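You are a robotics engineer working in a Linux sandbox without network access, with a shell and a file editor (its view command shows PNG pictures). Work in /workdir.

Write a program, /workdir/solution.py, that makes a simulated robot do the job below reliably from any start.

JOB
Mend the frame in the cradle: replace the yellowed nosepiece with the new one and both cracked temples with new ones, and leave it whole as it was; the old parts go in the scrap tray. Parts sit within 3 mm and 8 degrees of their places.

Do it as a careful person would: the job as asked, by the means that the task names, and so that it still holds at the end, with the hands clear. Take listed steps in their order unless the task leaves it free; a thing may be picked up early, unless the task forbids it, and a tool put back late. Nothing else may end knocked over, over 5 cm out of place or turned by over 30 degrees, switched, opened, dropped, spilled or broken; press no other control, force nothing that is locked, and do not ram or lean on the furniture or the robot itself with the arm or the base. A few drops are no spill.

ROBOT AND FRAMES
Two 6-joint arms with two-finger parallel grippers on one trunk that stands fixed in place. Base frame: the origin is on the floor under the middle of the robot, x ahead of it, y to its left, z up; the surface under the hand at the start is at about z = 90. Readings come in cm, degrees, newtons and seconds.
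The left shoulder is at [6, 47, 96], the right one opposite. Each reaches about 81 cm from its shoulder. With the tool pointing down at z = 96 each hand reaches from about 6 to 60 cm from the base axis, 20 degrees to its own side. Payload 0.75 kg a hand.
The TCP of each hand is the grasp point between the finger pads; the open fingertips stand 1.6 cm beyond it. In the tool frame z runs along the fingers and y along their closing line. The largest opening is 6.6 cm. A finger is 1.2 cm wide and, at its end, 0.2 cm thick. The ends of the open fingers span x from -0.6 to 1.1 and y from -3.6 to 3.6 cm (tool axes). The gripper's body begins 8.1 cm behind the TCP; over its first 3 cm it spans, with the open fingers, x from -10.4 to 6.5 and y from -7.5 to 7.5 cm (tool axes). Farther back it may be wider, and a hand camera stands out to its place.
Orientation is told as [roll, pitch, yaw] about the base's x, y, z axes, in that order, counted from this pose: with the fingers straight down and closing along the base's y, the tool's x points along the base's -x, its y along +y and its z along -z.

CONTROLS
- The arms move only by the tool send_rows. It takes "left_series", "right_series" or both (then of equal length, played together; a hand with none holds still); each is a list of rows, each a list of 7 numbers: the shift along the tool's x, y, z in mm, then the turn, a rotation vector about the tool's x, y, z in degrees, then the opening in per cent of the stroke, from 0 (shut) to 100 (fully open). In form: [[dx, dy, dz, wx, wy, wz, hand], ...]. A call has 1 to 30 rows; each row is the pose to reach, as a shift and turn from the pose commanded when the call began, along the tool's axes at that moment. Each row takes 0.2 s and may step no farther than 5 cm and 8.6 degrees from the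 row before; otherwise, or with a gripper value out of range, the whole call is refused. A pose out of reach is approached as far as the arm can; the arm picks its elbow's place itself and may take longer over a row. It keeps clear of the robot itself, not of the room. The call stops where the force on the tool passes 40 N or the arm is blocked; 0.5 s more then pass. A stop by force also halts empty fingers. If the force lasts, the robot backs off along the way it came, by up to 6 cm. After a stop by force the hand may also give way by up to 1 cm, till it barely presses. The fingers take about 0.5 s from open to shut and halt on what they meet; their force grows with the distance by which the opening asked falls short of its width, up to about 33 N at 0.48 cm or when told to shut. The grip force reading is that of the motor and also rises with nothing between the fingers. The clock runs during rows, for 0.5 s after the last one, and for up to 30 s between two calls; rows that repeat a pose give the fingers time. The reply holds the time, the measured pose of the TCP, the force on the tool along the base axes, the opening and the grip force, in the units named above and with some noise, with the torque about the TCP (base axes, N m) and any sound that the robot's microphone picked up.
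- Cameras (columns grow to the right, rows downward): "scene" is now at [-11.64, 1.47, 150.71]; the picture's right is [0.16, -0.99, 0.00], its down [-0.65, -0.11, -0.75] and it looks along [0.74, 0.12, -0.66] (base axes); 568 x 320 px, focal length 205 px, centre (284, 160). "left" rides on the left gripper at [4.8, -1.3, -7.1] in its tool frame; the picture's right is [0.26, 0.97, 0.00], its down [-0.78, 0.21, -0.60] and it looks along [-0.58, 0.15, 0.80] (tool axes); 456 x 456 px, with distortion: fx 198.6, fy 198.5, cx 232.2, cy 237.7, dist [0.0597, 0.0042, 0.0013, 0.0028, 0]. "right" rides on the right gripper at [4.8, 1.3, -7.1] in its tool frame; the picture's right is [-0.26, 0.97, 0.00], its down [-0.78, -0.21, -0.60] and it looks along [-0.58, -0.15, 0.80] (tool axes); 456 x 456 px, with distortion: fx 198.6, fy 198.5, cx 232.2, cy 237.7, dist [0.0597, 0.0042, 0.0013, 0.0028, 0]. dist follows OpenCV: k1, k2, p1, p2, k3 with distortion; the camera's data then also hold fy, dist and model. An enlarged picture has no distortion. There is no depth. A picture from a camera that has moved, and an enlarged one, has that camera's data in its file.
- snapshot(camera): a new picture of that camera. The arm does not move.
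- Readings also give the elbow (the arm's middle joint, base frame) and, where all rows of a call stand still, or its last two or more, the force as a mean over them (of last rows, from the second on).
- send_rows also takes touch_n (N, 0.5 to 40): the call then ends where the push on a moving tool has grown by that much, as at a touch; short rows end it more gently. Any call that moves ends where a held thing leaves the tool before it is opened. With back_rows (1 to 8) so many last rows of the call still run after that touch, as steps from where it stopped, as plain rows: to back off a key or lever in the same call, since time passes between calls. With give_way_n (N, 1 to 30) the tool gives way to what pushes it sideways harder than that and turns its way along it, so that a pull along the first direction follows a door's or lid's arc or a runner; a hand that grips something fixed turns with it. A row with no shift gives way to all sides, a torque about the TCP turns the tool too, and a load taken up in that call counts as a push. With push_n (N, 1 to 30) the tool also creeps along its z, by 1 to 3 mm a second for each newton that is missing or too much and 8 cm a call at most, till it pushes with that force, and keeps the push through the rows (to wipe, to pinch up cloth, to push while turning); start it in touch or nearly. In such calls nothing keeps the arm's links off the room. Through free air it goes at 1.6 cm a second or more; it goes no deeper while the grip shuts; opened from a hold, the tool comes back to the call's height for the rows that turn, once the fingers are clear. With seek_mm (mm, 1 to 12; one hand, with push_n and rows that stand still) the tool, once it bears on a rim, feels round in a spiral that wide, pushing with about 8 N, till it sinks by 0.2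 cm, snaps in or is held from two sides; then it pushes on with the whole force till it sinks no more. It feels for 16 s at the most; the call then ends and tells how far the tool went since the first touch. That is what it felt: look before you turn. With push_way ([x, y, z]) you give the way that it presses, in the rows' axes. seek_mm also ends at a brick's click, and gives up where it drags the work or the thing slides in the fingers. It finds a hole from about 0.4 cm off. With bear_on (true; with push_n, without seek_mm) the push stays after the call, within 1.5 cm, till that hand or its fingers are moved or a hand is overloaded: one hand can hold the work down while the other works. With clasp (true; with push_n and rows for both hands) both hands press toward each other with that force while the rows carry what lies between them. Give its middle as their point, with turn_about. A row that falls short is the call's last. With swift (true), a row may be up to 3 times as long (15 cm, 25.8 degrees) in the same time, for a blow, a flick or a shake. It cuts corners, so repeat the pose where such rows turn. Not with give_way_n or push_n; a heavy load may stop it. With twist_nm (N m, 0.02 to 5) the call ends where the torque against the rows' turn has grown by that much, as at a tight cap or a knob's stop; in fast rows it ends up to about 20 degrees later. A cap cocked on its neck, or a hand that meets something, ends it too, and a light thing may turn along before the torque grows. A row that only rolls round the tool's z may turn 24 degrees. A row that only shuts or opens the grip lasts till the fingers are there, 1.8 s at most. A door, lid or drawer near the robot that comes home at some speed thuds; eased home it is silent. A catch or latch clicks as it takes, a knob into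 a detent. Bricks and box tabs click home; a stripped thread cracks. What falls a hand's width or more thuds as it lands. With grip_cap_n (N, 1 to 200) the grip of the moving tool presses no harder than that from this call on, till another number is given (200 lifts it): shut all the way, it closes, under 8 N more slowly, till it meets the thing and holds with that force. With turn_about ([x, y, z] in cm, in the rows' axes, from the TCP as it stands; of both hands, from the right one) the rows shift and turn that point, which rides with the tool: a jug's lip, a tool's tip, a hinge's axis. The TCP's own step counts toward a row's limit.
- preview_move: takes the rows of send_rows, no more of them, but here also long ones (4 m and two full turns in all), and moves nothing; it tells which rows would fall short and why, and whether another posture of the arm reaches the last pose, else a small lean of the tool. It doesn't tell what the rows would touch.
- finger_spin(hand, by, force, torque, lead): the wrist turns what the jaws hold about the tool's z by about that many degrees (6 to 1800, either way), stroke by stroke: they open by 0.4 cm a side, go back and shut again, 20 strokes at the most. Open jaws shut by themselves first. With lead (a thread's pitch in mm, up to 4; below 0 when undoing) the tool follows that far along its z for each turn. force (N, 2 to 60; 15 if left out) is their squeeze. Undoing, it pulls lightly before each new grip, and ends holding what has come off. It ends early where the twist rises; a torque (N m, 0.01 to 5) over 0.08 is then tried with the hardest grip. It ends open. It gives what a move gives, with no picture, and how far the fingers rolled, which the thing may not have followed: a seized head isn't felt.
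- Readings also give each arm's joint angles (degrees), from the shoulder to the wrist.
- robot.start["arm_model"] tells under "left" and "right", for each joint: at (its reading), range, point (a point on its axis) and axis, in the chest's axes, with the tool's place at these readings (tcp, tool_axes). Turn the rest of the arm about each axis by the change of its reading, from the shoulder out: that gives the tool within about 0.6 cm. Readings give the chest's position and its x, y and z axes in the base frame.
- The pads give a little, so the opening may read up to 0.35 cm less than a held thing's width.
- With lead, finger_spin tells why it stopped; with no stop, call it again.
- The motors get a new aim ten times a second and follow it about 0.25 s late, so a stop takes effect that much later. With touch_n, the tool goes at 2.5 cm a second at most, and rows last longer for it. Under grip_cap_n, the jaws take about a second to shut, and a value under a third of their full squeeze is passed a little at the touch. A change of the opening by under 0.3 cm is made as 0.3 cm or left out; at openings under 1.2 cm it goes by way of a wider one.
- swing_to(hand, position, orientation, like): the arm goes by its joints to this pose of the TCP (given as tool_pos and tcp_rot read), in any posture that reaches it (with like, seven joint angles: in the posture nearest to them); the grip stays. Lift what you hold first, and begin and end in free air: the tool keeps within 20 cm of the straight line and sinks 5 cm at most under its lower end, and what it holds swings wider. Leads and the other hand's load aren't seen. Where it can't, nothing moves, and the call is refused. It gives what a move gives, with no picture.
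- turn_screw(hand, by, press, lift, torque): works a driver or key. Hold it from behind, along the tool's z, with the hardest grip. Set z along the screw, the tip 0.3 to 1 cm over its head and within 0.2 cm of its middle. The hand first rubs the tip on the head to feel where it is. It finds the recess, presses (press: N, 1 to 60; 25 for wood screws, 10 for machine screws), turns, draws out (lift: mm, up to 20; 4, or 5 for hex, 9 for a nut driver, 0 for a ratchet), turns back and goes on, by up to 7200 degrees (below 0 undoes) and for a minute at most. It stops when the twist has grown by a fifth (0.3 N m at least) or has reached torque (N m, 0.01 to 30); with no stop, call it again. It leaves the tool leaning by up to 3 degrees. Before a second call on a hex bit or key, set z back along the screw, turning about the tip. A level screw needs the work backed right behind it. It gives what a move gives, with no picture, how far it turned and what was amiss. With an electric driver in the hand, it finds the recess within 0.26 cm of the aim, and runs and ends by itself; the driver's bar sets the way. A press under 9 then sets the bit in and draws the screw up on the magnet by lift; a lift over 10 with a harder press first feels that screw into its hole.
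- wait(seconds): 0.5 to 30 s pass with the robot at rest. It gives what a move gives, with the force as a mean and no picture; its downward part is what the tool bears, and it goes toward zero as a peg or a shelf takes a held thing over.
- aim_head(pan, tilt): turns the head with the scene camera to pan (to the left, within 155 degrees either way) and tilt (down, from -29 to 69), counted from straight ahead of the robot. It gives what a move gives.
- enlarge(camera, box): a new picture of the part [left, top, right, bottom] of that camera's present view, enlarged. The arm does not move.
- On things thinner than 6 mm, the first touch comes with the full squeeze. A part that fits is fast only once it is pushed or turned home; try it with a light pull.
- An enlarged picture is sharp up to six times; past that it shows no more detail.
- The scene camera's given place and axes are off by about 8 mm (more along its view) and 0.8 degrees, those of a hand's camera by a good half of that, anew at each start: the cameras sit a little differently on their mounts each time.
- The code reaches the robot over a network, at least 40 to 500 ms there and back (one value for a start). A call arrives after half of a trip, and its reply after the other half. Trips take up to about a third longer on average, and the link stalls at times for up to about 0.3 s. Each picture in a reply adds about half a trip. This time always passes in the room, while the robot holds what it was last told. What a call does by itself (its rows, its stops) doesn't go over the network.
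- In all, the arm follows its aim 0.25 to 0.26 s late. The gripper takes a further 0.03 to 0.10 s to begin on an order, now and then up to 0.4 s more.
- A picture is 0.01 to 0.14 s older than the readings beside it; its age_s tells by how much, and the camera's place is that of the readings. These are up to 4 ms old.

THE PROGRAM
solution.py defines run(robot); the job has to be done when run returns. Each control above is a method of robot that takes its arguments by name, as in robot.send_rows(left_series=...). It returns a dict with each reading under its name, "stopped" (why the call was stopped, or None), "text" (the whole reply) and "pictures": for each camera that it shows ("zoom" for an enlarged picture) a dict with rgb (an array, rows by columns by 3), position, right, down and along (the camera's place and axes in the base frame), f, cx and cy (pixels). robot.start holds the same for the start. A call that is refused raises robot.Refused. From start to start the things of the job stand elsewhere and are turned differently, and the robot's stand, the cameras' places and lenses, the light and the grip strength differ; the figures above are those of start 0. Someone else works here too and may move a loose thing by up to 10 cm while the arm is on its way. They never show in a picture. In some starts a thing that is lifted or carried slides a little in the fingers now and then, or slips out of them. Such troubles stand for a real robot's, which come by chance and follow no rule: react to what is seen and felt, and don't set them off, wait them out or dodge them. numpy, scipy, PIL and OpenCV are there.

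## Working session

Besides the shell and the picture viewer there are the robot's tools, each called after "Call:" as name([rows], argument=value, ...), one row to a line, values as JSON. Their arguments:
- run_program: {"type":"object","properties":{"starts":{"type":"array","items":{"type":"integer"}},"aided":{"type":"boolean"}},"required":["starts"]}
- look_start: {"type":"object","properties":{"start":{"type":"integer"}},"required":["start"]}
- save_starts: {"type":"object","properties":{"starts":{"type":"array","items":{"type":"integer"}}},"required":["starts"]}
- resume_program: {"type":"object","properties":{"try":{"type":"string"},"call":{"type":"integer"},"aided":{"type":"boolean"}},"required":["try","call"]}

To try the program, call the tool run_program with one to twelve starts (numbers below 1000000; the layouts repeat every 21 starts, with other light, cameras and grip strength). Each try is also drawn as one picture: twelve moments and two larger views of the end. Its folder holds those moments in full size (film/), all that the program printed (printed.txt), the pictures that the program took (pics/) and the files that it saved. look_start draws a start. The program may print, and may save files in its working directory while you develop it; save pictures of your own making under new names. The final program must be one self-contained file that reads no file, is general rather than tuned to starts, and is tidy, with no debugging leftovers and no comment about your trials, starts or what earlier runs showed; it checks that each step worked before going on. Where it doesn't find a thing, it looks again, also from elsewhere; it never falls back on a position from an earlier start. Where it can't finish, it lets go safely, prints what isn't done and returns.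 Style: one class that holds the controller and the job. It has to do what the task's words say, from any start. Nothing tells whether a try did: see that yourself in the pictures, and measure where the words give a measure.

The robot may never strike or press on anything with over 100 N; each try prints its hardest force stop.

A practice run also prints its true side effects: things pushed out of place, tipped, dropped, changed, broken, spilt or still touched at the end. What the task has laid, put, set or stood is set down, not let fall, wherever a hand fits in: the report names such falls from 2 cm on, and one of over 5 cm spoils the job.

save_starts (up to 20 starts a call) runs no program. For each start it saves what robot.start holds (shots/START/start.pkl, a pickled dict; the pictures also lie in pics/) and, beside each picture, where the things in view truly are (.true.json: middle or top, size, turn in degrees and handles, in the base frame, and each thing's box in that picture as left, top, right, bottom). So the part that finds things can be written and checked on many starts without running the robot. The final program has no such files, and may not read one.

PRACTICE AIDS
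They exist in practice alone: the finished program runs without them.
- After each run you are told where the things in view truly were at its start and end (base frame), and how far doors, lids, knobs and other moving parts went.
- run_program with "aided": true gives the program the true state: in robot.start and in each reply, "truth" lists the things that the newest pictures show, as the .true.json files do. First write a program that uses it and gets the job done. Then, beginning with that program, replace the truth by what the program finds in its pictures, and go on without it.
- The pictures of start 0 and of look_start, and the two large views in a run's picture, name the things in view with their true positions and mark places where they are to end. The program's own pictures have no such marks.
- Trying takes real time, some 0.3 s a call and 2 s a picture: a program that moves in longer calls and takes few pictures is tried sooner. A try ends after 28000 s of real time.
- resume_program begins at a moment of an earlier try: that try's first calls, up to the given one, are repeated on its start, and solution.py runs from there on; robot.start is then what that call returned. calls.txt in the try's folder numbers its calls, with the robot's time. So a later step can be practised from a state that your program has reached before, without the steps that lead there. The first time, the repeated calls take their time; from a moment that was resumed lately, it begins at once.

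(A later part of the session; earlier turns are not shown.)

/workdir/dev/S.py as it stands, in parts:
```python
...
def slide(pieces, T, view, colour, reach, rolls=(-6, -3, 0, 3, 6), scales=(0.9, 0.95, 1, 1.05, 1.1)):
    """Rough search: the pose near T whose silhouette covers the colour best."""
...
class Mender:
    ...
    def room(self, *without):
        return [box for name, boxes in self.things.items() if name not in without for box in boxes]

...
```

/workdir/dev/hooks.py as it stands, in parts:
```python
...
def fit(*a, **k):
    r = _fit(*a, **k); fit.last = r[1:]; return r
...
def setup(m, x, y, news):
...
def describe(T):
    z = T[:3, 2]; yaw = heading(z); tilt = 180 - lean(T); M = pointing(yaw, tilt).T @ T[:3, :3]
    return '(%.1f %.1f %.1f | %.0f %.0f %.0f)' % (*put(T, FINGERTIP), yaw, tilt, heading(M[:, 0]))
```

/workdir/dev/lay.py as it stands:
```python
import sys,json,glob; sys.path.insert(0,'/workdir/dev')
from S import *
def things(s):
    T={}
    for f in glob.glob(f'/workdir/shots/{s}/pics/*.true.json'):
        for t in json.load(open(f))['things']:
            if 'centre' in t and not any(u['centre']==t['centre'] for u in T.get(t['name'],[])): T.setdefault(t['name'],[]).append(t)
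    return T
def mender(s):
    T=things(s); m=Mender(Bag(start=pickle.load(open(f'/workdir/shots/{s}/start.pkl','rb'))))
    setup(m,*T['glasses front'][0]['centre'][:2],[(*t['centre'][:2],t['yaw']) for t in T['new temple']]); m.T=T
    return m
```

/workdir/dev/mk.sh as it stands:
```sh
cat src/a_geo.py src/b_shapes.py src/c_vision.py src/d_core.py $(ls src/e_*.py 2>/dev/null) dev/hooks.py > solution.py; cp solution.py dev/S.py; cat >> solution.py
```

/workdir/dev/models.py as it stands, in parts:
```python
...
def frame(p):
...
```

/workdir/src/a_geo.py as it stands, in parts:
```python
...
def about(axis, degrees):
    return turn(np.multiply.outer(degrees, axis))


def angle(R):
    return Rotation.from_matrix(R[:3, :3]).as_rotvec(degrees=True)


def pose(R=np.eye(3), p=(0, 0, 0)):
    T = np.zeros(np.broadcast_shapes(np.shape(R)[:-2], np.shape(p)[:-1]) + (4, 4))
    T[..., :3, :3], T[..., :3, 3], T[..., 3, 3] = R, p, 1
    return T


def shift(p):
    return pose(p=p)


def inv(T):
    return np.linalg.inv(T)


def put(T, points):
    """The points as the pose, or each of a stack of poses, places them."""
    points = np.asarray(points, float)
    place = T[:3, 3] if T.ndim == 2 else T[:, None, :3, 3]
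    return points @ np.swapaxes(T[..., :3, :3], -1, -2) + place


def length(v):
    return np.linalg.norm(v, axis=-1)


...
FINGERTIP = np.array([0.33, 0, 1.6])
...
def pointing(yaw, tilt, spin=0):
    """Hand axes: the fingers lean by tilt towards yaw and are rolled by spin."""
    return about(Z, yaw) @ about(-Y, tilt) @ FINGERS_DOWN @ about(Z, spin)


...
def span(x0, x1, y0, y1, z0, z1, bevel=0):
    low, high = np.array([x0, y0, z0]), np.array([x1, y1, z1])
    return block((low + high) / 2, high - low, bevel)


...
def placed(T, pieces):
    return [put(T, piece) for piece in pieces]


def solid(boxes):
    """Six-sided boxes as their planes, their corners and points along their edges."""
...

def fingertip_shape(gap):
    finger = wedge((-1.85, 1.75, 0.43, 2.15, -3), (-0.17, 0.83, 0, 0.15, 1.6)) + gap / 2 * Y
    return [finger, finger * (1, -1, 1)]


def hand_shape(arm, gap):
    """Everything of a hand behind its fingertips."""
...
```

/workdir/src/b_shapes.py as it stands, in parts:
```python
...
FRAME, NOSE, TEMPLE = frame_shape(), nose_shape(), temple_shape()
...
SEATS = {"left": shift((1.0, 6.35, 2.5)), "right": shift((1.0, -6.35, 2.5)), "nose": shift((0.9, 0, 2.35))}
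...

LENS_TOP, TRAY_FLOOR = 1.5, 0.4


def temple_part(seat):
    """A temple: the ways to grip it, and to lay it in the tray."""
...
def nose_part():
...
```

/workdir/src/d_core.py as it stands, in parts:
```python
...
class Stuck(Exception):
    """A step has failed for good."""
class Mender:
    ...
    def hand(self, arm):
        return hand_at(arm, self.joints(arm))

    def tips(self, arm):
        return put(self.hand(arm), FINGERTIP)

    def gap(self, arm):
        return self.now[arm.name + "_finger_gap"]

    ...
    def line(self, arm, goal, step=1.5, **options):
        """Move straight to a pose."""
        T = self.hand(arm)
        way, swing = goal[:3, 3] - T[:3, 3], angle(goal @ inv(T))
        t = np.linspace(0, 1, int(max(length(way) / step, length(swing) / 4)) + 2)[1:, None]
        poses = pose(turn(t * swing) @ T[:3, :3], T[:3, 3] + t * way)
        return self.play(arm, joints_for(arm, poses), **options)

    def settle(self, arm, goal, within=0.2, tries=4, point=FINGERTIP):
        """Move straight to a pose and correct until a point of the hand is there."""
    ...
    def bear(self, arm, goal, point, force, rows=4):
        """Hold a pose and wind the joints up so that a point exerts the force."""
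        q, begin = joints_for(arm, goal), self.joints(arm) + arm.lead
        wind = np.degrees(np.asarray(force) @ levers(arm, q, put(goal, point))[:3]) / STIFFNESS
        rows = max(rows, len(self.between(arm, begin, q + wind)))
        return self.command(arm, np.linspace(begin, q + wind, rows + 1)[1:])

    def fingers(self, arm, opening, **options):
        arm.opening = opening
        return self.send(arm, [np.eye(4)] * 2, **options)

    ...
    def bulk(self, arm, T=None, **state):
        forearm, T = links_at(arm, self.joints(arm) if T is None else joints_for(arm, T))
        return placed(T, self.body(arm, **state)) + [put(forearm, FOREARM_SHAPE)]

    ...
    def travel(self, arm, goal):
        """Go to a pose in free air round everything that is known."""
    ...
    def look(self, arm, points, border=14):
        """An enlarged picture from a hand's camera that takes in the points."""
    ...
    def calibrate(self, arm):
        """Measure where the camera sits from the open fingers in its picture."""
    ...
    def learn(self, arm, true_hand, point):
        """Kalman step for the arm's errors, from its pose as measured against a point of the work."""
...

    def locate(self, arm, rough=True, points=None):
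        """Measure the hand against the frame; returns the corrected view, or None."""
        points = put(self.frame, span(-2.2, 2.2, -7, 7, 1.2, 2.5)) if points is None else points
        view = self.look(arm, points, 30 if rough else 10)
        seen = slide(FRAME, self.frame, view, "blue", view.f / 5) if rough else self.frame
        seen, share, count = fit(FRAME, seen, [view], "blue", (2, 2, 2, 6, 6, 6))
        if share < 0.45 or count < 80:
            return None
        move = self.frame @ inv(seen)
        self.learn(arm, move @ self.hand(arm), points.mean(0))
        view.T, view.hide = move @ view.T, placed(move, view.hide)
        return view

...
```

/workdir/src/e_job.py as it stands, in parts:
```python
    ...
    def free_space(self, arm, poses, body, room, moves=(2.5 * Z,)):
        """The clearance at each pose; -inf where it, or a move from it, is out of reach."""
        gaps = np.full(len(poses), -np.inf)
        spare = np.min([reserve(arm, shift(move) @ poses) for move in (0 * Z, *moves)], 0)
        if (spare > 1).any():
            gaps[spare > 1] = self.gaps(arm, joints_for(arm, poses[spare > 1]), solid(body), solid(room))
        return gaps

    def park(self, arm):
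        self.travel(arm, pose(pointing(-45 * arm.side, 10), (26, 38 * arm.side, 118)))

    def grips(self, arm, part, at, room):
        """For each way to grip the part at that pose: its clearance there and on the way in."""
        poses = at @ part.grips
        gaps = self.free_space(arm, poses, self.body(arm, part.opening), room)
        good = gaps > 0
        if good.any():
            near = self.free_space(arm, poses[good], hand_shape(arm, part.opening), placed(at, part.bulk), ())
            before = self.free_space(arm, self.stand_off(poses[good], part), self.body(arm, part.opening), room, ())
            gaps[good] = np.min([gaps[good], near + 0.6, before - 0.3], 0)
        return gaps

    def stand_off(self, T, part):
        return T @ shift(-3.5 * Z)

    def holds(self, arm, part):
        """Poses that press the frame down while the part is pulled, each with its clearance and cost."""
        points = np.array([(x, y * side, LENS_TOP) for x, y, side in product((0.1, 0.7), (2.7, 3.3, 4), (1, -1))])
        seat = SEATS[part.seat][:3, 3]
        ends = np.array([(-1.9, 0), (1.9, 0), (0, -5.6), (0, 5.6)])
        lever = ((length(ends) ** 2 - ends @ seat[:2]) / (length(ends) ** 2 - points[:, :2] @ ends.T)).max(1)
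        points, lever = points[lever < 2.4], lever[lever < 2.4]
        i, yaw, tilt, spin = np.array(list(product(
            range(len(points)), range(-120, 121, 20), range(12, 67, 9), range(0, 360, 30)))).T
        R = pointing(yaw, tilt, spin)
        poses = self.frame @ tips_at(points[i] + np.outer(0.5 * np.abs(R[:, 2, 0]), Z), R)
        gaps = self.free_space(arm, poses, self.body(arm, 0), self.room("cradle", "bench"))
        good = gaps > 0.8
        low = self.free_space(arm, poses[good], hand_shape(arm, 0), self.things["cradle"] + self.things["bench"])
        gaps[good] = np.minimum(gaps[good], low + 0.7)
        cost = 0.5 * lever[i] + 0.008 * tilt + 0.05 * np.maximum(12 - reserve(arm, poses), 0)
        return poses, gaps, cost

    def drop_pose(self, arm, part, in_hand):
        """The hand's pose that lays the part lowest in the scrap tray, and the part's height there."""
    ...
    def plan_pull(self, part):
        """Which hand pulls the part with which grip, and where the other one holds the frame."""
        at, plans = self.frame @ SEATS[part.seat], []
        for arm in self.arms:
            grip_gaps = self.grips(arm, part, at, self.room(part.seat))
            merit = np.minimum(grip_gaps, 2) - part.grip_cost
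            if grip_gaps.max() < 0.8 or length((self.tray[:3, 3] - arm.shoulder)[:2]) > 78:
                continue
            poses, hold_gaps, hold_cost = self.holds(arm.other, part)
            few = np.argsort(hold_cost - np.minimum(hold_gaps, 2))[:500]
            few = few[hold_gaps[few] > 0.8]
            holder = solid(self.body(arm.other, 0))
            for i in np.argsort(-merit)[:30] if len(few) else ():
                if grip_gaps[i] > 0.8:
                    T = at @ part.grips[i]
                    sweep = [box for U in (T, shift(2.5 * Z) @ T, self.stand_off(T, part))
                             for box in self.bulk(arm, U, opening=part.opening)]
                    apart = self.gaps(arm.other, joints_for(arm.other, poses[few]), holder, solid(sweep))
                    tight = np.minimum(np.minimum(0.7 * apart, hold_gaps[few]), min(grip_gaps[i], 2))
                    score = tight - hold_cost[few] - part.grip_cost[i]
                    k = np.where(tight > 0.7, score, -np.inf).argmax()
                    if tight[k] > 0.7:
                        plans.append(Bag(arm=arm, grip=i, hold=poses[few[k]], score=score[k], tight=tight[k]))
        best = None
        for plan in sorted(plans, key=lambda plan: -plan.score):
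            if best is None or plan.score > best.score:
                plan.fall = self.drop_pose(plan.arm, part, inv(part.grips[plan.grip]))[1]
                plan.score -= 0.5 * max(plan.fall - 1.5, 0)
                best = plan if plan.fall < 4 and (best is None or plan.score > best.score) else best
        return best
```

```bash
cd /workdir; python3 - <<'E'
s=open('src/e_job.py').read()
a=s.index('    def grips('); b=s.index('    def stand_off(')
s=s[:a]+'''    def clear_at(self, arm, poses, body, near, moves=(2.5 * Z,)):
        """Clearance of poses at which the fingertips come close to the things named by near."""
        gaps = self.free_space(arm, poses, body, self.room(*near), moves)
        close = [box for name in near for box in self.things.get(name, ())]
        good = gaps > 0
        if good.any():
            gaps[good] = np.minimum(gaps[good], 0.7 + self.free_space(arm, poses[good], body[:7], close, ()))
        return gaps

    def grips(self, arm, part, at, near):
        """For each way to grip the part at that pose: its clearance there and on the way in."""
        poses, body = at @ part.grips, self.body(arm, part.opening)
        return np.minimum(self.clear_at(arm, poses, body, near),
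                          self.clear_at(arm, self.stand_off(poses, part), body, near, ()) - 0.3)

'''+s[b:]
s=s.replace('''        seat = SEATS[part.seat][:3, 3]
''','''        if part.seat != "nose":
            points = np.r_[points, [NOSE_TOP]]
        seat = SEATS[part.seat][:3, 3]
''')
a=s.index('        gaps = self.free_space(arm, poses, self.body(arm, 0), self.room("cradle"'); b=s.index('        cost = 0.5 * lever')
s=s[:a]+'''        gaps, on_nose = np.zeros(len(poses)), points[i, 2] > LENS_TOP
        for which, near in ((on_nose, ("cradle", "bench", "nose")), (~on_nose, ("cradle", "bench"))):
            gaps[which] = self.clear_at(arm, poses[which], self.body(arm, 0), near)
'''+s[b:]
s=s.replace('self.grips(arm, part, at, self.room(part.seat))','self.grips(arm, part, at, (part.seat, "cradle", "bench"))')
s=s.replace('''        gaps = np.full(len(poses), -np.inf)
''','''        gaps = np.full(len(poses), -np.inf)
        if not len(poses):
            return gaps
''')
open('src/e_job.py','w').write(s)
s=open('src/b_shapes.py').read()
s=s.replace('LENS_TOP, TRAY_FLOOR = 1.5, 0.4','LENS_TOP, TRAY_FLOOR = 1.5, 0.4\nNOSE_TOP = (0.8, 0, 3.35)')
open('src/b_shapes.py','w').write(s)
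E
cat > dev/t5.py <<'E'
from lay import *
for s in map(int,sys.argv[1:]):
  for order in (('left','right','nose'),('right','left')):
    m=mender(s); out=''
    for seat in order:
        part=nose_part() if seat=='nose' else temple_part(seat); p=m.plan_pull(part)
        out+=(f"{seat[0]}:{p.arm.name[0]} {describe(SEATS[seat]@part.grips[p.grip])} {describe(inv(m.frame)@p.hold)} {p.tight:.1f} {p.fall:.1f}; " if p else seat+' NONE; ')
        del m.things[seat]
    print(s,m.frame[:2,3],out.replace(' |',''),flush=True)
E
bash dev/mk.sh </dev/null; cd dev; time python3 t5.py 0 1 2 6 7 8 12 17 19
```

```text
0 [40. -1.] l:l (1.0 5.8 5.7 -90 60 0) (0.8 0.0 3.6 20 57 -120) 2.0 1.2; r:l (1.0 -6.9 10.2 -90 60 0) (0.1 -3.3 1.9 20 57 -150) 1.3 1.2; n:l (-0.1 0.0 2.5 0 30 0) (0.7 -2.7 1.5 120 48 90) 0.8 1.4; 
0 [40. -1.] right NONE; l:l (1.0 5.7 7.3 -90 70 -0) (0.8 0.0 3.4 100 12 30) 2.0 1.2; 
1 [40. -1.] l:l (1.0 5.8 5.7 -90 60 0) (0.8 0.0 3.6 20 57 -120) 2.0 1.2; r:l (1.0 -6.9 10.2 -90 60 0) (0.1 -3.3 1.9 20 57 -150) 1.3 1.2; n:l (-0.1 0.0 2.5 0 30 0) (0.7 -2.7 1.5 120 48 90) 0.8 1.4; 
1 [40. -1.] right NONE; l:l (1.0 5.8 5.7 -90 60 0) (0.8 0.0 3.4 100 12 -150) 2.0 1.2; 
2 [40. 19.] l:l (1.0 5.8 5.7 -90 60 0) (0.8 -0.0 3.8 40 66 -0) 1.3 1.2; r:l (1.0 -7.0 8.8 -90 70 -0) (0.1 -4.0 1.9 20 57 -150) 1.2 1.2; nose NONE; 
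2 [40. 19.] r:l (1.3 -6.3 9.9 0 30 0) (0.1 -4.0 1.9 20 57 -150) 1.2 3.1; l:l (1.0 5.8 5.7 -90 60 0) (0.8 0.0 3.7 60 57 30) 2.0 1.2; 
6 [45. 19.] l:l (1.0 5.8 5.7 -90 60 0) (0.8 -0.0 3.8 40 66 -0) 1.3 1.2; r:l (1.0 -6.9 10.2 -90 60 180) (0.8 -0.0 3.8 40 66 -0) 0.8 1.2; nose NONE; 
6 [45. 19.] right NONE; l:l (1.0 5.8 5.7 -90 60 0) (0.8 0.0 3.7 40 66 30) 1.4 1.2; 
7 [40. 19.] l:l (1.0 5.8 5.7 -90 60 0) (0.8 -0.0 3.8 40 66 -0) 1.3 1.2; r:l (1.0 -6.9 8.7 -90 60 0) (0.1 -4.0 1.9 20 57 -150) 1.2 1.2; nose NONE; 
7 [40. 19.] r:l (1.3 -6.3 9.9 0 30 0) (0.1 -4.0 1.9 20 57 -150) 1.2 3.1; l:l (1.0 5.8 5.7 -90 60 0) (0.8 -0.0 3.8 40 66 -0) 2.0 1.2; 
8 [40.  9.] l:l (1.0 5.8 5.7 -90 60 0) (0.8 -0.0 3.8 20 57 0) 2.0 1.2; r:l (1.0 -6.9 10.2 -90 60 180) (0.1 -3.3 1.9 20 57 -150) 1.3 1.2; nose NONE; 
8 [40.  9.] r:l (1.3 -6.3 9.9 0 30 0) (0.1 -4.0 1.9 0 57 180) 1.3 3.1; l:l (1.0 5.8 5.7 -90 60 0) (0.8 0.0 3.6 80 30 -0) 2.0 1.2; 
12 [45. -6.] l:l (1.0 5.8 5.7 -90 60 0) (0.8 0.0 3.6 0 57 120) 2.0 1.2; r:l (1.0 -6.9 10.2 -90 60 180) (0.1 -3.3 1.9 20 57 30) 1.2 1.2; n:l (0.0 0.0 2.6 0 50 0) (0.7 -2.7 1.5 120 39 90) 0.8 1.7; 
12 [45. -6.] right NONE; l:l (1.0 5.8 5.7 -90 60 0) (0.8 -0.0 3.4 100 12 -150) 2.0 1.2; 
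17 [40. 14.] l:l (1.0 5.8 5.7 -90 60 0) (0.8 -0.0 3.8 20 57 0) 2.0 1.2; r:l (1.0 -6.9 10.2 -90 60 180) (0.1 -3.3 1.9 20 57 -150) 1.3 1.2; nose NONE; 
17 [40. 14.] r:l (1.3 -6.3 9.9 0 30 0) (0.1 -3.3 1.9 20 57 -150) 1.3 3.1; l:l (1.0 5.8 5.7 -90 60 0) (0.8 0.0 3.6 60 39 30) 2.0 1.2; 
19 [40.  9.] l:l (1.0 5.8 5.7 -90 60 0) (0.8 -0.0 3.6 20 57 -120) 2.0 1.2; r:l (1.0 -6.9 10.2 -90 60 180) (0.1 -3.3 1.9 20 57 -150) 1.3 1.2; nose NONE; 
19 [40.  9.] r:l (1.3 -6.3 9.9 0 30 0) (0.1 -4.0 1.9 0 57 180) 1.3 3.1; l:l (1.0 5.8 5.7 -90 60 0) (0.8 0.0 3.6 60 30 0) 2.0 1.2; 
real	0m47.702s
user	0m44.904s
sys	0m2.815s
```

```bash
cd /workdir; python3 - <<'E'
s=open('src/a_geo.py').read()
s=s.replace('''def fingertip_shape(''','''def blocked(a, b, body):
    """Whether the lines from the points a to the points b pass through a solid."""
    fa, fb = (np.einsum("...i,fmi->...fm", p.astype("f4"), body.planes[..., :3]) + body.planes[..., 3]
              for p in np.broadcast_arrays(a, b))
    t = fa / np.where(fa == fb, 1, fa - fb)
    enter = np.where(fa > 0, np.where(fb > 0, 2, t), 0).max(-2)
    return (enter < np.where(fb > 0, t, 1).min(-2)).any(-1)


def fingertip_shape(''')
open('src/a_geo.py','w').write(s)
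s=open('src/d_core.py').read()
a=s.index('    def locate(')
s=s[:a]+'''    def in_sight(self, arm, poses, points, ignore=()):
        """For each pose of a hand, which of the points its camera sees."""
        camera = arm.mount @ arm.camera
        local = put(inv(poses @ camera), points)
        own = solid(fingertip_shape(arm.opening) + hand_shape(arm, arm.opening)[:3])
        room = solid(self.room("bench", "cradle", *ignore) + self.bulk(arm.other))
        return ((np.abs(local[..., :2]) < 0.98 * local[..., 2:]).all(-1)
                & ~blocked(camera[:3, 3], put(inv(poses), points), own)
                & ~blocked((poses @ camera)[:, None, :3, 3], points, room))

    def locate(self, arm, rough=True):
        """Measure the hand against the frame; returns the corrected view, or None."""
        points = put(self.frame, FRAME_MARKS)
        seen = self.in_sight(arm, self.hand(arm)[None], points)[0]
        points = points[seen] if seen.sum() > 5 else points
        view = self.look(arm, points, 30 if rough else 14)
        view.hide += self.bulk(arm.other)[:-1]
        T = slide(FRAME, self.frame, view, "blue", view.f / 5) if rough else self.frame
        T, share, count = fit(FRAME, T, [view], "blue", (2, 2, 2, 6, 6, 6))
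        if share < 0.45 or count < 80:
            return None
        move = self.frame @ inv(T)
        self.learn(arm, move @ self.hand(arm), points.mean(0))
        view.T, view.hide = move @ view.T, placed(move, view.hide)
        return view

    def watching(self, arm, point, R, far):
        """The hand's pose that shows a point from that far, clear of the fingers."""
        return pose(R, point - R @ (arm.camera[:3, 3] + np.multiply.outer(far, [-0.2, 0.08 * arm.side, 0.976])))

    def vantages(self, arm, near):
        """Free poses that show much of the frame, those most like the given pose first."""
        back, up, aside, pitch = np.array(list(product((3, 6, 9, 13), (0, 2.5, 6), (0, -4, 4), (0, -15, 15)))).T
        R = near[:3, :3] @ about(Y, pitch)
        poses = pose(R, near[:3, 3] - back[:, None] * R[..., 2] + np.outer(up, Z) + aside[:, None] * R[..., 1])
        gaps = self.free_space(arm, poses, self.body(arm), self.room() + self.bulk(arm.other), ())
        shown = self.in_sight(arm, poses, put(self.frame, FRAME_MARKS)).mean(1)
        merit = (np.minimum(shown, 0.7) + 0.1 * np.minimum(gaps, 3)
                 - 0.008 * length(poses[:, :3, 3] - near[:3, 3]) - 0.004 * np.abs(pitch))
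        return poses[[i for i in np.argsort(-merit) if gaps[i] > 1.2]]

    def take_bearings(self, arm, near):
        """Measure the hand against the frame in a posture like the one it is about to work in."""
        for T in self.vantages(arm, near)[::4][:4]:
            self.travel(arm, T)
            if self.locate(arm):
                return
        raise Stuck(f"the {arm.name} hand's camera doesn't find the frame")
'''
open('src/d_core.py','w').write(s)
s=open('src/b_shapes.py').read()
s+='''FRAME_MARKS = np.array([(1.9 * np.cos(a), side * (3.3 + 2.4 * np.sin(a)), 1.7) for side in (1, -1)
                        for a in np.radians(np.arange(0, 360, 36))] + [(1, 6.9, 1.7), (1, -6.9, 1.7)])


'''
open('src/b_shapes.py','w').write(s)
s=open('src/e_job.py').read()
s=s.replace("return poses, gaps, cost","return poses, gaps, cost, lever[i]").replace("poses, hold_gaps, hold_cost =","poses, hold_gaps, hold_cost, lever =").replace("hold=poses[few[k]], ","hold=poses[few[k]], lever=lever[few[k]],\n                                         ")
s=s.replace("(T, shift(2.5 * Z) @ T, self.stand_off","(T, shift(3 * Z) @ T, self.stand_off")
s+='''
    # ---- taking the old parts off

    def heard(self, sound):
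        return any(sound in line for line in self.now["text"].splitlines() if line.startswith("heard"))

    def touch_down(self, arm, T):
        """Set the shut fingers on the frame."""
        self.fingers(arm, 0)
        self.take_bearings(arm, T)
        self.travel(arm, shift(2 * Z) @ T)
        self.settle(arm, shift(1.6 * Z) @ T, 0.3, 2)
        self.settle(arm, shift(0.7 * Z) @ T, 0.2, 2)
        self.line(arm, shift(-0.8 * Z) @ T, 0.3, learn=False, touch_n=4)
        return self.hand(arm)

    def close_on(self, arm, part, T):
        """Go in along the fingers and grip; tells whether something of the right width is held."""
        self.travel(arm, self.stand_off(T, part))
        self.settle(arm, T @ shift(-2 * Z), 0.25, 2)
        self.settle(arm, T, 0.15, 3)
        self.fingers(arm, 0)
        return self.gap(arm) > 0.15

    def pull(self, part):
        plan = self.plan_pull(part)
        if plan is None:
            raise Stuck("no way to pull")
        arm, holder = plan.arm, plan.arm.other
        T = self.frame @ SEATS[part.seat] @ part.grips[plan.grip]
        self.fingers(arm, part.opening)
        hold = self.touch_down(holder, plan.hold)
        self.bear(holder, hold, FINGERTIP, -10 * Z)
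        self.take_bearings(arm, T)
        self.close_on(arm, part, T)
        T = self.hand(arm)
        part.in_hand = inv(T) @ self.frame @ SEATS[part.seat]
        for force in range(4, 29, 2):
            self.bear(holder, hold, FINGERTIP, -min(plan.lever * force + 5, 32) * Z, 2)
            self.bear(arm, T, part.in_hand[:3, 3], force * Z, 2)
            print(force, self.gap(arm), self.now[arm.name+'_ft_force'], self.tips(arm) - put(T, FINGERTIP), angle(self.hand(arm)@inv(T)), 'holder', self.now[holder.name+'_ft_force'], self.tips(holder) - put(hold, FINGERTIP))
            if self.tips(arm)[2] - put(T, FINGERTIP)[2] > 0.5:
                break
        self.line(arm, shift(3 * Z) @ T, learn=False)
        arm.load = part
        del self.things[part.seat]
        self.bear(holder, hold, FINGERTIP, 0 * Z)
        self.line(holder, shift(2 * Z) @ hold, learn=False)
        return arm

    def discard(self, arm):
        part = arm.load
        T = self.drop_pose(arm, part, part.in_hand)[0]
        self.travel(arm, shift(6 * Z) @ T)
        self.settle(arm, shift(4.5 * Z) @ T, 0.4, 2)
        self.line(arm, T, 0.6, learn=False, touch_n=4)
        self.fingers(arm, part.release)
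        arm.load = None
        self.line(arm, shift(6 * Z) @ T)
'''
open('src/e_job.py','w').write(s)
E
bash dev/mk.sh <<'E'
def run(robot):
    m=Mender(robot); setup(m,40,-1,[(39.6,-15.2,-103),(38.5,-19.9,-103)])
    for a in m.arms: m.calibrate(a)
    m.park(m.right)
    for a in m.arms:
        m.take_bearings(a,m.watching(a,np.array([40,-1,91.5]),pointing(-20*a.side,40),20)); print(fit.last,a.error,a.shoulder); m.park(a)
    for seat in ('left','right'):
        a=m.pull(temple_part(seat)); print('call',m.ncall)
        m.look(a.other,m.tips(a),100)
        m.discard(a); m.look(a,put(m.tray,span(-7,7,-4,4,0,1))); m.park(a.other); print('call',m.ncall)
E
```

```text
(no output)
```

Call:
run_program(starts=[0])

```text
start 0: the program ran to its end; ended at 158 s after 82 calls; force stops 0; side effects: none; picture: runs/014_start0/film.png
truly, at the start (base frame, cm): glasses front middle [40.0, -1.0, 91.8], turned -90.0 degrees; new nosepiece middle [49.3, -25.4, 90.6], turned 81.0 degrees; new temple middle [39.6, -15.2, 97.9], turned -103.0 degrees; new temple middle [38.5, -19.9, 97.9], turned -103.0 degrees; cracked temple middle [39.9, 5.4, 98.9], turned -90.0 degrees; cracked temple middle [39.9, -7.3, 98.9], turned -90.0 degrees; scrap tray top [39.5, 17.5, 90.4], turned -90.0 degrees; spares board middle [35.6, -16.8, 91.7], turned -103.0 degrees; scrap tray middle [39.5, 17.5, 91.7], turned -90.0 degrees; blue round glasses left temple middle [55.4, -14.5, 92.9], turned to 0.0 degrees (shut 85.0, open 0.0); optical screwdriver middle [54.7, 17.4, 90.5], turned -84.0 degrees; glasses middle [62.0, -22.0, 92.5], turned 0.0 degrees; job tray middle [62.0, -14.0, 92.1], turned 0.0 degrees; right bench top drawer middle [41.6, -2.0, 77.3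], slid to -0.0 (shut 0.0, open 29.0); black glasses case lid middle [57.0, 36.0, 94.6], turned to -0.0 degrees (shut 0.0, open 105.0); blue round glasses right temple middle [68.6, -14.5, 92.9], turned to 0.0 degrees (shut 85.0, open 0.0)
truly, at the end (base frame, cm): glasses front middle [39.9, -1.1, 91.8], turned -90.0 degrees; new temple middle [39.6, -15.2, 97.9], turned -103.0 degrees; new temple middle [38.5, -19.9, 97.9], turned -103.0 degrees; cracked temple middle [40.0, 17.8, 90.6], turned 73.0 degrees; cracked temple middle [40.9, 20.4, 90.9], turned -165.0 degrees; scrap tray top [39.5, 17.5, 90.4], turned -90.0 degrees; scrap tray middle [39.5, 17.5, 91.7], turned -90.0 degrees; optical screwdriver middle [54.7, 17.4, 90.5], turned -84.0 degrees; black glasses case lid middle [57.0, 36.0, 94.6], turned to -0.0 degrees (shut 0.0, open 105.0); glasses case middle [57.0, 36.0, 91.4], turned -90.0 degrees; nose pad pliers middle [64.7, 8.1, 90.5], turned 80.0 degrees; right bench top drawer middle [41.6, -2.0, 77.3], slid to -0.0 (shut 0.0, open 29.0); nose pad pliers arm middle [66.7, 7.4, 90.5], turned to -0.0 degrees (shut 0.0, open 25.0); spares board middle [35.6, -16.8, 91.7], turned -103.0 degrees; frame warmer mode dial middle [73.8, 31.0, 95.8], turned to 0.0 degrees (shut 0.0, open 100.0); blue round glasses left temple middle [55.4, -14.5, 92.9], turned to 0.0 degrees (shut 85.0, open 0.0)
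truly, parts that move: blue round glasses left temple turns from 85 (shut) to 0 (open) degrees: 0 at the start, 0 to 0 on the way, 0 at the end; right bench top drawer slides from 0 (shut) to 290 (open) mm: -0 at the start, -0 to -0 on the way, -0 at the end; black glasses case lid turns from 0 (shut) to 105 (open) degrees: -0 at the start, -0 to -0 on the way, -0 at the end; blue round glasses right temple turns from 85 (shut) to 0 (open) degrees: 0 at the start, 0 to 0 on the way, 0 at the end; nose pad pliers arm turns from 0 (shut) to 25 (open) degrees: -0 at the start, -0 to -0 on the way, -0 at the end; frame warmer mode dial turns from 0 (shut) to 100 (open) degrees: 0 at the start, 0 to 0 on the way, 0 at the end
(np.float64(0.7602739726027398), np.int64(333)) [ 0.25 -0.2  -0.07 -2.01 -0.81 -0.94] [ 5.98 47.44 95.97]
(np.float64(0.5511111111111111), np.int64(248)) [-1.3  -0.11  0.11  3.44  1.24  1.19] [  6.25 -47.32  96.02]
   >> 19 stopped in row 4 (right hand): the force on the tool changed by as much as was asked; the commanded pose now lies on the row's line, as far along as the tool got
4 0.84 [0.7, -0.7, -5.0] [-0.03  0.02 -0.01] [ 0.    0.05 -0.09] holder [-0.4, -0.7, 15.8] [-0.07 -0.11 -0.04]
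6 0.84 [4.2, -1.3, -6.5] [-0.02  0.02 -0.01] [ 0.01  0.21 -0.05] holder [-1.7, -8.0, 20.0] [-0.06 -0.11 -0.04]
8 0.84 [2.7, -1.7, -10.4] [-0.02  0.03 -0.01] [0.01 0.26 0.07] holder [-1.5, -3.5, 24.8] [-0.07 -0.1  -0.05]
   >> 33 heard: pop
10 0.84 [0.4, 0.0, -3.2] [ 0.1  -0.16  1.  ] [-1.15 -0.55  0.13] holder [0.2, 0.0, 31.6] [-0.06 -0.11 -0.1 ]
call 37
call 46
   >> 56 stopped in row 3 (right hand): the force on the tool changed by as much as was asked; the commanded pose now lies on the row's line, as far along as the tool got
4 0.65 [1.3, -2.8, -1.1] [-0.02  0.01  0.03] [-0.01 -0.11 -0.13] holder [0.7, 4.9, 11.7] [-0.05 -0.01 -0.03]
   >> 69 heard: pop
6 0.65 [3.3, -2.6, -2.9] [0.14 0.02 0.86] [-0.85 -0.65  0.31] holder [-0.6, -1.6, 16.4] [-0.05 -0.02 -0.05]
call 73
call 82
```

```bash
cd /workdir; ls; ls src dev runs; wc -l src/* dev/*.py; cat src/a_geo.py
```

```text
dev
pics
runs
shots
solution.py
src
start0
dev:
L.py
S.py
a.txt
b.txt
ba.py
fit_fing.py
g1.py
hooks.py
kin.py
lay.py
lib0.py
lib1.py
lib2.py
m.png
mk.sh
models.py
mont.py
plan1.py
plan2.py
plan3.py
shots
summ.py
t1.py
t2.py
t3.py
t4.py
t5.py
util.py
vis.py

runs:
002_start0
003_start0
004_start0
005_start0
006_start0
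008_start2
009_start2
010_start2
011_start0
012_start0
013_start0
014_start0

src:
a_geo.py
b_shapes.py
c_vision.py
d_core.py
e_job.py
   226 src/a_geo.py
    62 src/b_shapes.py
   160 src/c_vision.py
   272 src/d_core.py
   160 src/e_job.py
   123 dev/L.py
   915 dev/S.py
    30 dev/ba.py
    39 dev/fit_fing.py
    23 dev/g1.py
    35 dev/hooks.py
    46 dev/kin.py
    12 dev/lay.py
    59 dev/lib0.py
    18 dev/lib1.py
    32 dev/lib2.py
    22 dev/models.py
    15 dev/mont.py
    48 dev/plan1.py
    55 dev/plan2.py
    33 dev/plan3.py
    22 dev/summ.py
    18 dev/t1.py
    20 dev/t2.py
    20 dev/t3.py
    20 dev/t4.py
     9 dev/t5.py
    22 dev/util.py
   121 dev/vis.py
  2637 total
"""Mend the spectacle frame in the cradle: a new nosepiece and two new temples.

Lengths are in cm, angles in degrees, poses are 4 x 4 matrices.  The motors' readings are
off by centimetres and degrees, so every hand measures its own error against the work with
its camera before it touches anything.
"""
from itertools import product
from types import SimpleNamespace as Bag

import cv2
import numpy as np
from scipy.spatial.transform import Rotation

# ------------------------------------------------------------------------------ poses

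X, Y, Z = np.eye(3)


def turn(vector):
    """Rotation matrices of rotation vectors."""
    vector = np.asarray(vector, float)
    matrix = Rotation.from_rotvec(vector.reshape(-1, 3), degrees=True).as_matrix()
    return matrix.reshape(vector.shape + (3,))


def about(axis, degrees):
    return turn(np.multiply.outer(degrees, axis))


def angle(R):
    return Rotation.from_matrix(R[:3, :3]).as_rotvec(degrees=True)


def pose(R=np.eye(3), p=(0, 0, 0)):
    T = np.zeros(np.broadcast_shapes(np.shape(R)[:-2], np.shape(p)[:-1]) + (4, 4))
    T[..., :3, :3], T[..., :3, 3], T[..., 3, 3] = R, p, 1
    return T


def shift(p):
    return pose(p=p)


def inv(T):
    return np.linalg.inv(T)


def put(T, points):
    """The points as the pose, or each of a stack of poses, places them."""
    points = np.asarray(points, float)
    place = T[:3, 3] if T.ndim == 2 else T[:, None, :3, 3]
    return points @ np.swapaxes(T[..., :3, :3], -1, -2) + place


def length(v):
    return np.linalg.norm(v, axis=-1)


def heading(v):
    return np.degrees(np.arctan2(v[..., 1], v[..., 0]))


def lean(T):
    """How far the z axis of a pose is from upright."""
    return np.degrees(np.arccos(np.clip(T[..., 2, 2], -1, 1)))


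# ------------------------------------------------------------------------------- arms

UPPER_ARM, FOREARM, WRIST, CRANK = 30.594, 30.0, 19.98, 11.31
LOWEST = np.array([-170, -95, 27, -168, 12, -170])
HIGHEST = np.array([170, 66, 160, 168, 120, 170])
SLACK = np.array([0.3, 0.65, 0.3, 0.25, 0.2, 0.25])     # half the dead band of each joint
STIFFNESS = np.array([135, 340, 400, 88, 130, 40])      # of each joint, N cm per degree
STROKE = 6.6
FINGERTIP = np.array([0.33, 0, 1.6])
FINGERS_DOWN = np.diag([-1.0, 1, -1])


def arm_model(name):
    """An arm as the robot believes it; the shoulder's place and the joints' errors are learnt."""
    side = 1 if name == "left" else -1
    axes = [(0.256 * side, 0.967, 0), (-0.776, 0.205 * side, -0.597), (-0.577, 0.153 * side, 0.802)]
    return Bag(name=name, side=side, shoulder=np.array([6, 47 * side, 96.0]), error=np.zeros(6),
               camera=pose(np.transpose(axes), (4.8, -1.3 * side, -7.1)))


def pointing(yaw, tilt, spin=0):
    """Hand axes: the fingers lean by tilt towards yaw and are rolled by spin."""
    return about(Z, yaw) @ about(-Y, tilt) @ FINGERS_DOWN @ about(Z, spin)


def tips_at(point, R, depth=0):
    """The hand's pose whose fingertips reach past the point by depth."""
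    return pose(R, point - R @ (FINGERTIP - depth * Z))


def joints_for(arm, T):
    """Inverse kinematics; a pose out of reach gives a straight elbow."""
    R = T[..., :3, :3]
    w = T[..., :3, 3] - WRIST * R[..., 2] - arm.shoulder
    cosine = ((w * w).sum(-1) - UPPER_ARM ** 2 - FOREARM ** 2) / (2 * UPPER_ARM * FOREARM)
    bend = np.arccos(np.clip(cosine, -1, 1))
    lift = np.arctan2(length(w[..., :2]), w[..., 2]) - np.arctan2(
        FOREARM * np.sin(bend), UPPER_ARM + FOREARM * np.cos(bend))
    lift, bend = np.degrees(lift), np.degrees(bend)
    M = np.swapaxes(about(Z, heading(w)) @ about(Y, lift + bend), -1, -2) @ R
    roll = heading(M[..., 2, :2] * (-1, 1))
    q = [heading(w), lift - CRANK, bend + CRANK, heading(M[..., 2]), lean(M), roll]
    return np.stack(q, -1) - arm.error


def links_at(arm, q):
    """Forward kinematics: the poses of the forearm (at the elbow) and of the hand."""
    q = np.moveaxis(q + arm.error, -1, 0)
    waist = about(Z, q[0])
    elbow = arm.shoulder + UPPER_ARM * (waist @ about(Y, q[1] + CRANK))[..., 2]
    forearm = waist @ about(Y, q[1] + q[2]) @ about(Z, q[3])
    R = forearm @ about(Y, q[4]) @ about(Z, q[5])
    return pose(forearm, elbow), pose(R, elbow + FOREARM * forearm[..., 2] + WRIST * R[..., 2])


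def hand_at(arm, q):
    return links_at(arm, q)[1]


def levers(arm, q, point):
    """Per degree of each joint: the shift of a point that rides with the hand, and the turn."""
    moves = hand_at(arm, q + 0.01 * np.eye(6)) @ inv(hand_at(arm, q))
    return np.array([np.r_[put(T, point) - point, angle(T)] for T in moves]).T * 100


def reserve(arm, T):
    """Degrees left to the nearest joint limit; below zero where the pose can't be taken."""
    q = joints_for(arm, T)
    return np.minimum(q - LOWEST, HIGHEST - q).min(-1)


# ------------------------------------------------------------------- solids and clearance

CORNERS = np.array(list(product((-1.0, 1.0), repeat=3)))
BEVELS = np.array([v / length(v) for v in (CORNERS[1:] + 1) / 2])
EDGES = [(i, i | bit) for i in range(8) for bit in (1, 2, 4) if not i & bit]
FACES = np.array([[i for i in range(8) if bool(i & bit) == side][:3]
                  for bit in (1, 2, 4) for side in (False, True)])


def block(middle, size, bevel=0, R=np.eye(3)):
    """The corners of a box, with rounded edges if a bevel is given."""
    points = CORNERS * (np.array(size) / 2 - bevel)
    if bevel:
        points = (points[:, None] + CORNERS[:, None] * BEVELS * bevel * 1.04).reshape(-1, 3)
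    return points @ R.T + middle


def span(x0, x1, y0, y1, z0, z1, bevel=0):
    low, high = np.array([x0, y0, z0]), np.array([x1, y1, z1])
    return block((low + high) / 2, high - low, bevel)


def wedge(back, front):
    """Corners between two rectangles, each given as x0, x1, y0, y1, z."""
    return np.array([(r[i], r[2 + j], r[4]) for i in (0, 1) for j in (0, 1) for r in (back, front)])


def placed(T, pieces):
    return [put(T, piece) for piece in pieces]


def solid(boxes):
    """Six-sided boxes as their planes, their corners and points along their edges."""
    boxes = np.array(boxes)
    a, b, c = np.moveaxis(boxes[:, FACES], 2, 0)
    normal = np.cross(b - a, c - a)
    normal *= (np.sign(((a - boxes.mean(1)[:, None]) * normal).sum(2)) / length(normal))[..., None]
    planes = np.concatenate([normal, -(normal * a).sum(2, keepdims=True)], 2)
    edges = [np.linspace(box[i], box[j], int(min(length(box[i] - box[j]), 20) / 1.1) + 2)[1:-1]
             for box in boxes for i, j in EDGES]
    corners = boxes.reshape(-1, 3)
    return Bag(planes=planes.swapaxes(0, 1).astype("f4"), corners=corners,
               points=np.concatenate(edges + [corners]))


def distance(points, body):
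    """The least distance of each row of points from a solid."""
    points = points.astype("f4")
    outside = points @ body.planes[0, :, :3].T + body.planes[0, :, 3]
    for plane in body.planes[1:]:
        np.maximum(outside, points @ plane[:, :3].T + plane[:, 3], out=outside)
    return outside.min((-1, -2))


def clearance(mover, poses, room):
    """The gap between the room and a solid at each of its poses."""
    chunks = np.array_split(poses, len(poses) // 40 + 1)
    return np.concatenate([np.minimum(distance(put(T, mover.points), room),
                                      distance(put(inv(T), room.corners), mover)) for T in chunks])


def blocked(a, b, body):
    """Whether the lines from the points a to the points b pass through a solid."""
    fa, fb = (np.einsum("...i,fmi->...fm", p.astype("f4"), body.planes[..., :3]) + body.planes[..., 3]
              for p in np.broadcast_arrays(a, b))
    t = fa / np.where(fa == fb, 1, fa - fb)
    enter = np.where(fa > 0, np.where(fb > 0, 2, t), 0).max(-2)
    return (enter < np.where(fb > 0, t, 1).min(-2)).any(-1)


def fingertip_shape(gap):
    finger = wedge((-1.85, 1.75, 0.43, 2.15, -3), (-0.17, 0.83, 0, 0.15, 1.6)) + gap / 2 * Y
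    return [finger, finger * (1, -1, 1)]


def hand_shape(arm, gap):
    """Everything of a hand behind its fingertips."""
    root = wedge((-2.8, 3, 0.4, 2.5, -7.5), (-1.85, 1.75, 0.43, 2.15, -3)) + gap / 2 * Y
    lens = -1.4 * arm.side
    return [root, root * (1, -1, 1),
            span(-2.6, 3.3, -7.6, 7.6, -10.4, -7.5), span(-3.7, 1.5, -2.1, 2.1, -14, -10),
            span(-10.7, -3.5, -2.3, 2.3, -14.4, -9.8), span(-2.8, 2.8, -3, 3, -22.5, -14),
            span(3.3, 6.6, lens - 1.3, lens + 1.3, -9.5, -6.9)]


FOREARM_SHAPE = span(-3, 3, -3, 3, 0, FOREARM + 2)
```

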